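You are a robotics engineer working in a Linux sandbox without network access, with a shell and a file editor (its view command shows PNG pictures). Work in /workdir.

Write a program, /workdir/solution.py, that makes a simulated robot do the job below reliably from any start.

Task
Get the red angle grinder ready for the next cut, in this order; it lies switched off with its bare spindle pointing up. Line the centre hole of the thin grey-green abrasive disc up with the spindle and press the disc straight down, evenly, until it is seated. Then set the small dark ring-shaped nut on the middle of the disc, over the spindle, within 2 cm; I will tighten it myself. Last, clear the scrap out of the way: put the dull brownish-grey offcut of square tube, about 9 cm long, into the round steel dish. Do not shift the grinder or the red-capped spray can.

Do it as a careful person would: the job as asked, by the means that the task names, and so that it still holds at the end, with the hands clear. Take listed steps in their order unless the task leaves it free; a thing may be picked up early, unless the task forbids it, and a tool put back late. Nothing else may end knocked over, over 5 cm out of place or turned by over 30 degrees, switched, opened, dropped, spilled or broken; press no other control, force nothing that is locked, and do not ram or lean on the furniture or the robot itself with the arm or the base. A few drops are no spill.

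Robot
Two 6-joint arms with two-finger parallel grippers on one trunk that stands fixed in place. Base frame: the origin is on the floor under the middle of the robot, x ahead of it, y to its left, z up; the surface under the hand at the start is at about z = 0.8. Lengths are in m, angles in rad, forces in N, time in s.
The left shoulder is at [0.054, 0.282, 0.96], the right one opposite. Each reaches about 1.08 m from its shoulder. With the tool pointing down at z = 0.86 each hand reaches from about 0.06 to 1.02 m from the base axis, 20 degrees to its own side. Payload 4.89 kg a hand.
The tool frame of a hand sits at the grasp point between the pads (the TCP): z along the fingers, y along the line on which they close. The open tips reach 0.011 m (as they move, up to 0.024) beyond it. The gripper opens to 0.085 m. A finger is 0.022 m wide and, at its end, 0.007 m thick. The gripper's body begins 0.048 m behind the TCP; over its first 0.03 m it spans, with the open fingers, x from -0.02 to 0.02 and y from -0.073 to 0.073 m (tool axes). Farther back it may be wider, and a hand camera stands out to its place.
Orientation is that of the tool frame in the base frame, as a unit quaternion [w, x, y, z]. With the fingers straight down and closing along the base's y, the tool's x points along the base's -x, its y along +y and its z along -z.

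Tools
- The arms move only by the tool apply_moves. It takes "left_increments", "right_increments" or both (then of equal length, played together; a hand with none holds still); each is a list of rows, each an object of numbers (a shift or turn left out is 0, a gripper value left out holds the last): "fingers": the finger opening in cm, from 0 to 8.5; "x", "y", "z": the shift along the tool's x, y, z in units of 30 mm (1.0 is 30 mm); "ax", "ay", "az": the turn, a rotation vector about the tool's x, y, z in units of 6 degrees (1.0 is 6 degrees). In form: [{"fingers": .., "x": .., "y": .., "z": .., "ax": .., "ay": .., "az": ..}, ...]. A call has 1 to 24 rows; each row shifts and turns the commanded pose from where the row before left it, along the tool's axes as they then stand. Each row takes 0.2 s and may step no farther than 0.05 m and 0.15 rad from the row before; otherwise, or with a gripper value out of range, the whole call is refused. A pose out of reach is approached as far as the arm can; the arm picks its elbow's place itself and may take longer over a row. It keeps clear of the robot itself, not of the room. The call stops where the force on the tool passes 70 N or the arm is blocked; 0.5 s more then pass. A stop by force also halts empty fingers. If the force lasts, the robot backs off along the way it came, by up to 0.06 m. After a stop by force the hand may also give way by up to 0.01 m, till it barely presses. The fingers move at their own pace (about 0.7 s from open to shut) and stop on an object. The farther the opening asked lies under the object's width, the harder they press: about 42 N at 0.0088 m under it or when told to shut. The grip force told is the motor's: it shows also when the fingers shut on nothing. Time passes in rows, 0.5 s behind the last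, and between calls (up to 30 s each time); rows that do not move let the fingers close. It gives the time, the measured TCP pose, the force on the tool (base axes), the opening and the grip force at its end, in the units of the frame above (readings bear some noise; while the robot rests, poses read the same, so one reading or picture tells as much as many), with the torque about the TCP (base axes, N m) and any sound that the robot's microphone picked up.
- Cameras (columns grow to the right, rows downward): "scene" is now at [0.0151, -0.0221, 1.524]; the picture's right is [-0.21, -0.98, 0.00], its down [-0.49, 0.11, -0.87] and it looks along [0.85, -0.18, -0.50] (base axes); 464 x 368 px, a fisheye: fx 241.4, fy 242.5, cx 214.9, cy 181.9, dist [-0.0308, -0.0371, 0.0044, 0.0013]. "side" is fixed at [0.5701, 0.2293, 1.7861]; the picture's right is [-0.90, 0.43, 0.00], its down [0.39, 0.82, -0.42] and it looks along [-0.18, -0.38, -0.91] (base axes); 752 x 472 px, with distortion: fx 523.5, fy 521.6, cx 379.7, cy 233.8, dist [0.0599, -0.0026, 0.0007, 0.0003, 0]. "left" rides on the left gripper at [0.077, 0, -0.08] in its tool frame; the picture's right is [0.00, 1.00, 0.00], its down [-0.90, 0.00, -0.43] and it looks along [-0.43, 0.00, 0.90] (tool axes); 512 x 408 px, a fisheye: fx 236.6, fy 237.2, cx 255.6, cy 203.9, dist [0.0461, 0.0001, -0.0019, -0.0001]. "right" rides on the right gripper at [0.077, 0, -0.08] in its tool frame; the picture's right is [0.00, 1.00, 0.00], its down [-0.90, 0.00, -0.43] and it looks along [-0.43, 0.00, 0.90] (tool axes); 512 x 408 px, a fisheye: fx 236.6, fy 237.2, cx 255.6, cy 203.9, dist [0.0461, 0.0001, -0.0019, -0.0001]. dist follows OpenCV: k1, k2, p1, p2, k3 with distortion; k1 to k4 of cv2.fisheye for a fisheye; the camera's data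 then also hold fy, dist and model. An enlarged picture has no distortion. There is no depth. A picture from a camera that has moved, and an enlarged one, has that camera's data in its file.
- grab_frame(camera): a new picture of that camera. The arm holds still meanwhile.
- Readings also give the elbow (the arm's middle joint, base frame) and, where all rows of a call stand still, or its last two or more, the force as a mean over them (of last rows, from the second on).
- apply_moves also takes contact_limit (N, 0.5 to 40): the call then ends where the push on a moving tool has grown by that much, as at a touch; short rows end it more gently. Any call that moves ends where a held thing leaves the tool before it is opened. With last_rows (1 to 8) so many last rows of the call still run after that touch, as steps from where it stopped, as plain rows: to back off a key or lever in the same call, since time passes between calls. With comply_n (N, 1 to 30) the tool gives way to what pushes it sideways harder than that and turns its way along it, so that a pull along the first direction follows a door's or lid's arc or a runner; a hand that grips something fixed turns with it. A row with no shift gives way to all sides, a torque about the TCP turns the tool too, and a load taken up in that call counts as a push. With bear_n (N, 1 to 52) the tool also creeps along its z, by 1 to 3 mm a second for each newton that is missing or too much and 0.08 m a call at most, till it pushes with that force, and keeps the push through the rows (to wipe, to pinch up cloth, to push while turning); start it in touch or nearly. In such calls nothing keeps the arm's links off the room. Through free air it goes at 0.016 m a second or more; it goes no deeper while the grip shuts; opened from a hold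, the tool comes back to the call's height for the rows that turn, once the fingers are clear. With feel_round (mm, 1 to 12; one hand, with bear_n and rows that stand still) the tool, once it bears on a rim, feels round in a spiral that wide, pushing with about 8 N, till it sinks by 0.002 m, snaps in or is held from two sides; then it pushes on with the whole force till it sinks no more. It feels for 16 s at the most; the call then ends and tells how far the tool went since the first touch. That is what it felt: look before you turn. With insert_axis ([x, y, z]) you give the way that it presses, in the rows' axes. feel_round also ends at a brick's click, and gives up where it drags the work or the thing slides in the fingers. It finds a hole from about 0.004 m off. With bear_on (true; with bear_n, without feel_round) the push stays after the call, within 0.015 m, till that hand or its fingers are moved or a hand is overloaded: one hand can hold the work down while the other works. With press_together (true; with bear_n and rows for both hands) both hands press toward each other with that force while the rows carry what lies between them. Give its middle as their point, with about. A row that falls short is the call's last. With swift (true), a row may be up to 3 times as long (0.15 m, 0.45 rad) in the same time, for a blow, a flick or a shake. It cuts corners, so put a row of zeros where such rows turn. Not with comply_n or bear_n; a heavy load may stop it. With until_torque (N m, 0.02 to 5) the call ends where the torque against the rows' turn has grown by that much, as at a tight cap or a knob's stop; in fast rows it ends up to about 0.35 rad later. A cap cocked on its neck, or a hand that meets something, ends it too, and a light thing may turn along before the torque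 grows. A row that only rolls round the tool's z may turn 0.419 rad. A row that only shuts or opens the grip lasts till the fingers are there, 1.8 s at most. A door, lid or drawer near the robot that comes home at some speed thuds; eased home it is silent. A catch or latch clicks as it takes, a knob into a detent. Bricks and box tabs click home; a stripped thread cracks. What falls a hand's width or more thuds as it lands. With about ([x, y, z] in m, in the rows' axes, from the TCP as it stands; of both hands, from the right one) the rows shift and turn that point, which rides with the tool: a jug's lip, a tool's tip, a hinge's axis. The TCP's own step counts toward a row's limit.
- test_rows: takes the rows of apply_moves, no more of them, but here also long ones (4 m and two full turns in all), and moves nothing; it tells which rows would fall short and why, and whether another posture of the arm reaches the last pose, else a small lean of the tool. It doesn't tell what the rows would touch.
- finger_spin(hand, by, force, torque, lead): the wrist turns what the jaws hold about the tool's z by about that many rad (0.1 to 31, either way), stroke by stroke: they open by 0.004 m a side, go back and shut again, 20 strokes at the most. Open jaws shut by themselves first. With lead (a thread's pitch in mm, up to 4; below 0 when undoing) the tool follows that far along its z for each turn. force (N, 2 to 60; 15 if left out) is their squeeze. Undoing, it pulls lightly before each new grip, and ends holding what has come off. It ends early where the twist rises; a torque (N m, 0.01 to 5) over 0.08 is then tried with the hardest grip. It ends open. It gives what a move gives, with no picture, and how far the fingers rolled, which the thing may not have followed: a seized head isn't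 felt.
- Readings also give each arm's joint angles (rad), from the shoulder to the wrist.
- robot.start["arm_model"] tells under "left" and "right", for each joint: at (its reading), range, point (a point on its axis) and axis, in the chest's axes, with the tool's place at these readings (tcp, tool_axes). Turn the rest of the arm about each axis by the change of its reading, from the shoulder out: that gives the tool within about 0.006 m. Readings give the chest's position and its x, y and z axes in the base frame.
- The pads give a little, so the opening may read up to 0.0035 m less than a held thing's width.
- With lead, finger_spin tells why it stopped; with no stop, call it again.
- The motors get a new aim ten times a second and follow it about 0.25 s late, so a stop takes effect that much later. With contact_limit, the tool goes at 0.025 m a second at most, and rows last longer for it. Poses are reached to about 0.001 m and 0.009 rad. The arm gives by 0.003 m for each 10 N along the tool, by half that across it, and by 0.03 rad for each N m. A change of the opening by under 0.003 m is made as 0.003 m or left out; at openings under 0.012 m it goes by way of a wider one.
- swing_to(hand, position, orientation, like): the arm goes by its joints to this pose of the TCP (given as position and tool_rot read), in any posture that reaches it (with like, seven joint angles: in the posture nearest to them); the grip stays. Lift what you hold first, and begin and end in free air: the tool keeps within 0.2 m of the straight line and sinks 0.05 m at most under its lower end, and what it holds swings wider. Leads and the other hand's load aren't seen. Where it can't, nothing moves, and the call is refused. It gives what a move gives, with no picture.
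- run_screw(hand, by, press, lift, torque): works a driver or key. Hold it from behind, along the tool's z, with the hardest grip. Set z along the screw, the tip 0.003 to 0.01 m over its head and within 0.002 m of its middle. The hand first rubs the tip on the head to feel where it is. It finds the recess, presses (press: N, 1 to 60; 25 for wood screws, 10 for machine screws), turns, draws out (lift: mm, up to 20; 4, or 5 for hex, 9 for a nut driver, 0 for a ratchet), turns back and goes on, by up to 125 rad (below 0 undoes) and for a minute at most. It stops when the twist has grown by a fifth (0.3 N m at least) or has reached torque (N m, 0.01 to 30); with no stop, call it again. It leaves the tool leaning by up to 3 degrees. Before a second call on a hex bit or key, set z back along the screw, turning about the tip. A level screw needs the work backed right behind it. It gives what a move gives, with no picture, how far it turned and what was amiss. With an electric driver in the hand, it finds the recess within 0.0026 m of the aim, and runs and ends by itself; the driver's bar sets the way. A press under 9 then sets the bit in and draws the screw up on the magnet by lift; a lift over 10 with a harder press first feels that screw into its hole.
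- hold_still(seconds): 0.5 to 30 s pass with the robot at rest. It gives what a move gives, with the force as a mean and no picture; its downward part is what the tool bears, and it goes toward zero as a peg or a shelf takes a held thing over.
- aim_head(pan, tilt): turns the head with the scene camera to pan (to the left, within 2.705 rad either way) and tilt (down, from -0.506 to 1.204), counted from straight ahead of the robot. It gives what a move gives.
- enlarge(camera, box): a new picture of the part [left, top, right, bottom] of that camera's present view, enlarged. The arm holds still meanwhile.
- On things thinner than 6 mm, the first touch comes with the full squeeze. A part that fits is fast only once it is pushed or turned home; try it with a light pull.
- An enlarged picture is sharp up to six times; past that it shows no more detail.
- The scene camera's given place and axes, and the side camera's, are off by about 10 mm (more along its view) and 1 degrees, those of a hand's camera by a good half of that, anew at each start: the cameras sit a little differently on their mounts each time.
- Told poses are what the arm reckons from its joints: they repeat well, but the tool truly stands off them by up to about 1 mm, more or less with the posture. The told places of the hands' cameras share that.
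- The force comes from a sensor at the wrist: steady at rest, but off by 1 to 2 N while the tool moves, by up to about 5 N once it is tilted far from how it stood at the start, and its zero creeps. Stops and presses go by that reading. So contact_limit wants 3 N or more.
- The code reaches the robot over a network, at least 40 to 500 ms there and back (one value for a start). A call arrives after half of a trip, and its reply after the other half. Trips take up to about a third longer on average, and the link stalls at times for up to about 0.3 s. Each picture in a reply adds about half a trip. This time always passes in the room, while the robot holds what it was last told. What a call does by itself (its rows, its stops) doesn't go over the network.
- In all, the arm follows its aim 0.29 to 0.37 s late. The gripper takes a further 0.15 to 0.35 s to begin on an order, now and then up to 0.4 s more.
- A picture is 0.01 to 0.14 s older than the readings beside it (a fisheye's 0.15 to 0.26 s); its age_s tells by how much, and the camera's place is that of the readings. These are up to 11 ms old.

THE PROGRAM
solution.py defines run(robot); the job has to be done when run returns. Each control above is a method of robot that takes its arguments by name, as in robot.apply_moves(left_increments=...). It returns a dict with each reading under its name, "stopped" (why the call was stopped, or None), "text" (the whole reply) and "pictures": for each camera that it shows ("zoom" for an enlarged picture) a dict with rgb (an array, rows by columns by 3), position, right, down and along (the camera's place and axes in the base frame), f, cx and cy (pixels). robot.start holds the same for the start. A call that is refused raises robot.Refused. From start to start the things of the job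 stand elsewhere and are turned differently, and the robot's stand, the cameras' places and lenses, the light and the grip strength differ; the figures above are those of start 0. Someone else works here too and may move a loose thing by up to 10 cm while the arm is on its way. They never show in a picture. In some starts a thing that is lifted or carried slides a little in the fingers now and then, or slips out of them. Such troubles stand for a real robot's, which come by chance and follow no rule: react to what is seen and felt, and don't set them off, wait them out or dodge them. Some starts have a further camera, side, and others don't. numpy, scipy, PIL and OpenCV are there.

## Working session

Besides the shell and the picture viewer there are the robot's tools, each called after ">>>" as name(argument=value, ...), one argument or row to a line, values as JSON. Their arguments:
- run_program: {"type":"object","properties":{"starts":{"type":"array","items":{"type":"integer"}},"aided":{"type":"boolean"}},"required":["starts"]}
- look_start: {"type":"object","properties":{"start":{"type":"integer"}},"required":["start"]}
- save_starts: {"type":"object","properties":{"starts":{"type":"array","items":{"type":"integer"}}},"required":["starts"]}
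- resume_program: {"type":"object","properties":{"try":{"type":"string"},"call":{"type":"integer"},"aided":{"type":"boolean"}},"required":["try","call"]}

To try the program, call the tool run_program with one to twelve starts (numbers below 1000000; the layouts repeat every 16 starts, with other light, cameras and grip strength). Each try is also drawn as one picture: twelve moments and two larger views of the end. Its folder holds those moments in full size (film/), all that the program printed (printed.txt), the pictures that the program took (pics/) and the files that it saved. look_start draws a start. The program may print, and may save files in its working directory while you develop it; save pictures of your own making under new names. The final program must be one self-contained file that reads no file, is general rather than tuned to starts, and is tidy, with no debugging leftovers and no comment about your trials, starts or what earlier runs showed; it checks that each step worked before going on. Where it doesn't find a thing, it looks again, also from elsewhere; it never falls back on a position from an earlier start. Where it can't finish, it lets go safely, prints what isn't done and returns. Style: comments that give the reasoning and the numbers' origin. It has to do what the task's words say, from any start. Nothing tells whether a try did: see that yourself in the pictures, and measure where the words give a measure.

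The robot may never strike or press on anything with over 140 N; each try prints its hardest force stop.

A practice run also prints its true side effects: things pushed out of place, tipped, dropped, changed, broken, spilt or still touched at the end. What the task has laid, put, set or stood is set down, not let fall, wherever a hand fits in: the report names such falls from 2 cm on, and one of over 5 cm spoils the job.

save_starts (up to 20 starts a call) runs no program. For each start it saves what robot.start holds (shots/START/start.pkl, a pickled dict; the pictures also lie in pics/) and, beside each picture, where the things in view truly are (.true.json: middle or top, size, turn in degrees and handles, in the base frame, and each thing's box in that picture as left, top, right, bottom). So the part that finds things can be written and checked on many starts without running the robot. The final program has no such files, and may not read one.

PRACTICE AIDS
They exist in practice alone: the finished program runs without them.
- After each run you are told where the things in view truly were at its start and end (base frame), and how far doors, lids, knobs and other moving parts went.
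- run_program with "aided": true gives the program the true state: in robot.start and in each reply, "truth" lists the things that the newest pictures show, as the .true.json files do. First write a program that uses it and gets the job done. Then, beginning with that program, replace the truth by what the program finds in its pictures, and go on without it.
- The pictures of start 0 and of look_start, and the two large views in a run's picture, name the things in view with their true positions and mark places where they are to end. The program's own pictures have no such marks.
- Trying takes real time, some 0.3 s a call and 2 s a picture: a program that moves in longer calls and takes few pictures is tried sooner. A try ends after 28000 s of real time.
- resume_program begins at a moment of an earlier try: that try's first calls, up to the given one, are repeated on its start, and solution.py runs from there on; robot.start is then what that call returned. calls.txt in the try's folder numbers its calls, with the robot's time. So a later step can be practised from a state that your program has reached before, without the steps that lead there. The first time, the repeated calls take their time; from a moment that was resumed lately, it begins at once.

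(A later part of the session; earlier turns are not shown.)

```bash
cd /workdir && sed -n 780,1116p solution.py
```

```text
            if touched:
                break
        if touched or hand.feel(*pose(yaw, -0.008 if on_bench else 0)):
            error = position[2] - thick - hand.tips
            if -error > thick / 2:
                middle = at_height(hand.position + TIPS * hand.axes[:, 2], hand.tips)
                self.avoid([middle + side * opening / 2 * hand.axes[:, 1] for side in (-1, 1)], 0.005)
                raise Setback(f"the fingers met something beside the {thing.name}")
            position = position - error * UP
            if on_bench and abs(error) < 0.004:
                self.bench -= error
                for each in self.hands:
                    each.lower_sight(error)
        hand.move(*pose(yaw))
        hand.grip(thing, position)
        if not lean:
            self.homes.setdefault(thing, (hand.position, hand.axes))

    def put_back(self, hand):
        """Sets what a hand holds down where it was first taken."""
        position, axes = self.homes[hand.load]
        self.rise(hand)
        hand.follow([(at_height(position, self.high), axes), (position + 0.02 * UP, axes)], 0.02)
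        self.set_down(hand, position[2])

    def set_down(self, hand, z):
        """Lowers the hand till what it holds touches down, at `z` at the latest, and lets go."""
        hand.lower(z - 0.002, step=0.002)
        self.seen[hand.load] = hand.held, hand.yaw
        hand.fingers(hand.load.width + 0.012)

    # The disc

    @property
    def seated(self):
        """The disc snaps onto the flange, and pops when it comes off again."""
        return re.findall("snap|pop", " ".join(self.link.sounds))[-1:] == ["snap"]

    def take_disc(self):
        """The disc is wider than the gripper opens, so it is taken by its faces, where it overhangs the can."""
        left, right = self.hands
        disc, _ = self.recall(left, DISC)
        if disc[2] < self.bench + 0.075:
            raise Trouble("the disc lies too low for a level hand to take it")
        self.avoid([disc], CAN_RADIUS)
        self.travel(left, disc + [0.06, 0.17, 0.17], 0)
        axes = level(self.heading_to(disc))
        self.set_right_wrist(downward=False)
        right.fingers(0.02)
        waiting = disc - (PINCH + 0.04) * axes[:, 2]
        right.follow([(at_height(waiting, self.high), axes), (waiting, axes)])
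        disc, _ = pinpoint([left.look(disc, 0.07)], "disc", DISC.outline, disc, loose=0.001)
        right.move(disc - PINCH * axes[:, 2], axes, 0.01)
        right.grip(DISC, disc + DISC_THICK / 2 * UP)
        self.homes.setdefault(DISC, (right.position, axes))
        right.move(at_height(right.position, self.high), axes, 0.015)

    def put_disc_on_spindle(self):
        """Lines the hole up with the spindle, lowers the disc onto the flange and lets go."""
        left, right = self.hands
        self.spindle, to_body = self.recall(left, Grinder)
        views = self.close_views(0.02)
        self.spindle, _ = pinpoint(views, "spindle", SPINDLE.outline, self.spindle, loose=0.004)
        flange, _, _ = fit(views[-1:], FLANGE, self.spindle - (SPINDLE_OVER_DISC + DISC_THICK) * UP, span=0.0015)
        self.avoid([self.spindle], 0.005)
        self.avoid([flange + DISC_THICK * UP], DISC_RADIUS)
        # The grinder's body is about 26 cm long and 7 cm wide.
        self.avoid([flange + far * flat(to_body) - 0.005 * UP for far in np.arange(0, 0.26, 0.025)], 0.035)

        axes = level(self.heading_to(flange), DIP)
        aside = self.spindle + [EYE, 0.18, 0.1]
        self.travel(left, aside, 0)
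        hover = self.spindle + 0.015 * UP - PINCH * axes[:, 2]
        right.follow([(at_height(hover, self.high), axes), (hover, axes)], 0.02)
        left.move(self.spindle + [EYE, 0, 0.1], DOWN)   # its camera looks straight through the hole
        view = left.look(right.held, 0.075)
        right.held, _ = pinpoint([view], "disc", DISC.outline, right.held, within=0.02, loose=0.002)
        # The hole has 3 mm of play on the spindle, but only 1 mm on the boss at its foot.
        for height, play in ((right.held[2], 0.0012), (flange[2] + 0.007, 0.0006)):
            if right.lower(right.position[2] + height - right.held[2]):
                raise Setback("the disc has caught on the spindle")
            for _ in range(4):
                right.held, _ = pinpoint([left.look(right.held, 0.02)], "disc", HUB, right.held)
                if apart(right.held, flange) < play:
                    break
                right.settle(right.position + at_height(flange - right.held, 0), axes, 0.8 * play)
        right.lower(right.position[2] + flange[2] + DISC_THICK / 2 - right.held[2])
        right.fingers(0.016)
        self.hub = flange + DISC_THICK * UP
        right.move(right.position - 0.025 * axes[:, 2], axes, 0.005)
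        left.move(aside, DOWN)
        self.park(right)

    def press_disc(self, opening, force, slide=np.zeros(3)):
        """Two fingertips, one each side of the spindle, press the disc down evenly."""
        left = self.left
        left.fingers(opening)
        above = self.hub + (TIPS + 0.007) * UP
        self.travel(left, above + 0.03 * UP, 0)
        left.move(above, DOWN, 0.01)
        left.settle(above, DOWN, 0.001)
        if not left.lower(above[2] - 0.013, limit=4):
            raise Setback("the fingers do not feel the disc")
        self.hub = at_height(self.hub, left.tips)
        self.disc_felt = left.bear(force)
        if not self.seated and np.linalg.norm(slide) > 0.0004:
            # A disc that rides on the boss is slid to the middle, and 1 mm on, under a light push.
            beyond = left.position + slide * (1 + 0.001 / np.linalg.norm(slide))
            self.disc_felt = left.bear(6, left.rows([(beyond, left.axes)], 0.0005))
        left.move(above + 0.03 * UP, DOWN, 0.01)

    def fit_disc(self):
        """Gets the disc onto the spindle, and presses it till it is heard to snap home."""
        if self.hub is None:
            if not self.right.load:
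                self.take_disc()
            self.put_disc_on_spindle()
        # The push starts light, as from about 20 N on it could shift the grinder.
        for force in (8, 10, 13, 16):
            self.travel(self.left, self.spindle + [EYE, 0, 0.09], 0)
            view = self.left.look(self.hub, 0.02)
            self.hub, _ = pinpoint([view], "disc", HUB, self.hub)
            top, _ = pinpoint([view], "spindle", SPINDLE.outline, self.spindle)
            self.press_disc(0.02, force, at_height(top - self.hub, 0))
            if self.seated:
                return
        raise Trouble("the disc does not snap onto its seat")

    # The nut

    def nut_on_disc(self):
        """Where the nut's top is, if it lies on the disc or sits on the spindle."""
        views = self.close_views(0.07)
        self.hub = at_height(pinpoint(views, "disc", DISC.outline, self.hub, within=0.02)[0], self.hub[2])
        heights = self.hub[2] + NUT_THICK + np.arange(0, 0.012, 0.002)
        score, nut, _ = search(views, rings(NUT.width / 2), self.hub, DISC_RADIUS, 0.0008, heights)[0]
        # The disc's own metal ring scores up to 0.27, and a nut from 0.4 on, even where it leans.
        return fit(views, NUT.outline, nut, 0, 0.002, 0.003)[0] if score > 0.34 else None

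    def take_nut(self, on_disc):
        """Takes the nut, level in the fingers: from its place `on_disc` or, with None, from the bench."""
        left = self.left
        yaws = np.radians(np.arange(-170, 171, 10))
        if on_disc is not None:
            self.pick(left, NUT, on_disc, 0, yaws)
            if apart(on_disc, self.hub) > NUT.width / 2 + 0.008:
                return
            self.put_back(left)   # it may have leant on the spindle; on the bench it lies flat again
        nut, _ = self.seek(left, NUT)
        # At the disc's height an upright hand needs 28 mm beside the rim; one that leans draws the nut out.
        if apart(nut, self.hub) < DISC_RADIUS + 0.028:
            self.pick(left, NUT, nut, 0, yaws, lean=np.radians(25))
            left.move(left.position + 0.004 * UP - 0.05 * flat(left.yaw), step=0.01)
            self.set_down(left, left.position[2] - 0.004)
            nut, _ = self.seek(left, NUT)
        self.pick(left, NUT, nut, 0, yaws)

    def brake(self):
        """The spindle would turn along with the nut, so a fingertip bears lightly on the disc's rim."""
        right = self.right
        axes = level(self.heading_to(self.hub), DIP)
        right.fingers(0)
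        rest = self.hub + 0.012 * UP - 0.066 * axes[:, 2]   # the tips lie 9 mm inside the rim
        outside = rest + 0.015 * UP - 0.06 * axes[:, 2]   # it comes down clear of the left hand
        right.follow([(at_height(outside, self.high), axes), (outside, axes)])
        right.follow([(rest + 0.015 * UP, axes), (rest + 0.005 * UP, axes)], 0.01)
        if not right.lower(rest[2] - 0.011):
            raise Setback("the right hand does not feel the disc")
        right.bear(2.5, bear_on=True)

    def sight_nut(self, guess, **options):
        return pinpoint([self.left.look(guess, 0.022)], "nut", NUT.outline, guess, **options)[0]

    def start_nut(self):
        """Sets the held nut on the spindle. Gives where its top is if the thread holds it up, else None."""
        left = self.left
        yaw = np.radians(140)   # the wrist is wound up, ready for a stroke
        axes = down(yaw)
        # The hand stands 3 cm beyond the spindle, so that its camera sees the hub past the nut.
        hover = self.hub + (SPINDLE_OVER_DISC + TIPS + 0.02) * UP + 0.03 * flat(yaw)
        self.travel(left, hover, yaw, 0.03)
        self.brake()
        views = []
        for aside in (0.02, -0.02):
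            left.move(hover + aside * axes[:, 1], axes, 0.02)
            views.append(left.look(self.hub, 0.02))
        hub, _ = pinpoint(views, "disc", HUB, self.hub, loose=0.002)
        resting = hub + (SPINDLE_OVER_DISC + NUT_THICK) * UP   # the nut's top when it lies on the spindle's
        left.move(left.position + resting + 0.004 * UP - left.held, axes, 0.01)
        # The bore finds the spindle from about 1 mm off. A nut that sits askew shows less of its outline.
        for ahead in (0, 0.001, -0.001):
            nut = left.held = self.sight_nut(left.held, loose=0.001, share=0.65)
            left.settle(left.position + resting + 0.003 * UP + ahead * axes[:, 0] - nut, axes, 0.0004)
            left.lower(self.disc_felt + TIPS - 0.003)
            if left.tips < self.disc_felt + 0.003:
                return None   # it has slid right down
            left.bear(3, STROKE)
            nut = self.sight_nut(left.held, loose=0.002)
            # On the thread it is now lower by its 1.6 mm lead-in and by the stroke's gain.
            # Where the picture leaves a doubt, a light pull tells.
            if nut[2] < resting[2] - 0.0015 or left.feel(left.position + 0.006 * UP, limit=4):
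                return nut
            left.roll(WOUND_UP - left.wrist)
        raise Setback("the nut does not go onto the spindle")

    def run_nut_down(self, nut):
        """The thread holds the nut 9 mm off the disc, so it is spun down. Two fingertips on its top
        do that: they slip before they could tighten it or drag the grinder, as a grip would."""
        left = self.left
        left.fingers(0.018)
        gaps = []   # between nut and disc after each stroke; it goes on while three strokes gain 1 mm
        while len(gaps) < 4 or gaps[-4] - gaps[-1] > 0.001:
            left.roll(WOUND_UP - left.wrist)
            left.settle(nut + (TIPS + 0.003) * UP, down(left.yaw), 0.0008)
            if not left.lower(left.position[2] - 0.008):
                raise Setback("the fingers do not feel the nut")
            gaps.append(left.bear(5, STROKE) - self.disc_felt - NUT_THICK)
            left.move(left.position + 0.03 * UP, step=0.015)
            # At a pitch of 1.5 mm a stroke gains 1.2 mm, so the one that follows a gap under 1 mm closes it.
            if len(gaps) > 1 and gaps[-2] < 0.001:
                return
            nut = self.sight_nut(nut, within=0.005, loose=0.002)
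        if gaps[-1] > 0.002:   # more than the error of two felt heights
            raise Setback("the nut does not go down the thread")

    def fit_nut(self):
        """Gets the nut onto the middle of the disc, from wherever an earlier attempt has left it."""
        left = self.left
        nut = None
        if left.load:
            self.put_back(left)   # it may have slid in the fingers
        elif NUT in self.homes:
            nut = self.nut_on_disc()
        if nut is not None and apart(nut, self.hub) < 0.003:
            self.travel(left, nut + (TIPS + 0.015) * UP, 0)
            self.brake()
        else:
            self.take_nut(nut)
            nut = self.start_nut()
            left.fingers(NUT.width + 0.008)
            left.move(left.position + 0.015 * UP, step=0.01)
        if nut is not None:
            self.run_nut_down(nut)
        self.withdraw()
        if not self.seated:
            self.press_disc(0.04, 10)
        nut = self.nut_on_disc()
        if nut is None or apart(nut, self.hub) > 0.003 or nut[2] - self.hub[2] > NUT_THICK + 0.004 or not self.seated:
            raise Setback("the nut does not lie on the seated disc")
        self.park(left)

    # The offcut

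    def offcut_offset(self, position, angle):
        """The offcut's middle lies 1 cm from that of its top, toward the mitred end.
        Beyond that end of the top there is still steel, which is less warm in tone than the bench."""
        def warmth(way):
            beyond = at_height(position, self.bench) + np.linspace(0.044, 0.054, 8)[None, :, None] * way
            return np.ma.median(against_bench(self.views, beyond, at_height(position, self.bench))[..., 1])
        return 0.0105 * min(flat(angle), -flat(angle), key=warmth)

    def clear_offcut(self):
        """Lowers the offcut into the dish till it touches, lets go, and looks that it lies there."""
        right = self.right
        self.set_right_wrist(downward=True)
        dish, _ = self.seek(right, DISH)
        if not right.load:
            position, angle = self.seek(right, OFFCUT)
            if apart(position, dish) < DISH_RADIUS / 2:   # it has fallen in, and is to be set down properly
                position = at_height(position, self.bench + OFFCUT.heights[1])
            yaws = angle + np.pi * np.arange(-2, 3)
            self.pick(right, OFFCUT, position, angle, yaws, self.offcut_offset(position, angle))
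        yaw = right.yaw
        self.travel(right, dish + (TIPS + 0.04) * UP, yaw, 0.03)
        dish, _ = pinpoint([right.look(dish, 0.1)], "dish", DISH.outline, dish)
        right.move(dish + (TIPS + 0.02) * UP, down(yaw), 0.01)
        floor = self.bench + DISH_FLOOR
        # The rim is 28 mm over the floor; an offcut that has slid in the fingers touches up to 18 mm early.
        if not right.lower(floor + TIPS - 0.006, step=0.002) or right.tips > floor + 0.018:
            self.put_back(right)
            raise Setback("the offcut does not come to rest on the dish's floor")
        top = at_height(right.held, floor + OFFCUT.heights[0])
        right.fingers(OFFCUT.width + 0.012)
        right.move(right.position + 0.1 * UP, step=0.02)
        view = right.look(dish, 0.1)
        pinpoint([view], "dish", DISH.outline, dish)
        pinpoint([view], "offcut", OFFCUT.outline, top, yaw, within=0.02)
        self.park(right)

    # Setbacks

    def withdraw(self):
        """Takes both hands up and away; the left one first, as it may stand over the right one."""
        left, right = self.hands
        for hand in self.hands:
            if not hand.load and hand.points_down and hand.position[2] < self.high - 0.005:
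                hand.fingers(max(hand.reading("opening"), 0.04))
        self.park(left)
        if not right.points_down and not right.load and right.position[2] < self.high - 0.005:
            right.move(right.position + 0.002 * UP - 0.03 * right.axes[:, 2], step=0.005)
        self.park(right)

    def persist(self, step):
        """Runs a step; after a setback the hands withdraw, and the step begins anew."""
        for attempt in range(8):
            try:
                if attempt:
                    self.withdraw()
                return step()
            except Setback as setback:
                print(f"Setback: {setback}.")
        raise Trouble("it went wrong time after time")

    def let_go(self):
        """Leaves the bench safe when the job can't be finished."""
        for hand in self.hands:
            if hand.load:
                self.put_back(hand)
        self.withdraw()


def run(robot):
    job = Job(robot)
    steps = [(job.survey, "finding the things"), (job.fit_disc, "seating the disc"),
             (job.fit_nut, "setting the nut on the disc"), (job.clear_offcut, "putting the offcut into the dish")]
    while steps:
        try:
            job.persist(steps[0][0])
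        except (Trouble, robot.Refused) as trouble:
            print(f"Giving up: {trouble}. Not done: {', '.join(name for _, name in steps)}.")
            try:
                job.persist(job.let_go)
            except (Trouble, robot.Refused) as further:
                print(f"The hands could not be taken clear: {further}.")
            return
        del steps[0]
    print("The disc is seated, the nut lies loose on it, and the offcut is in the dish.")
```

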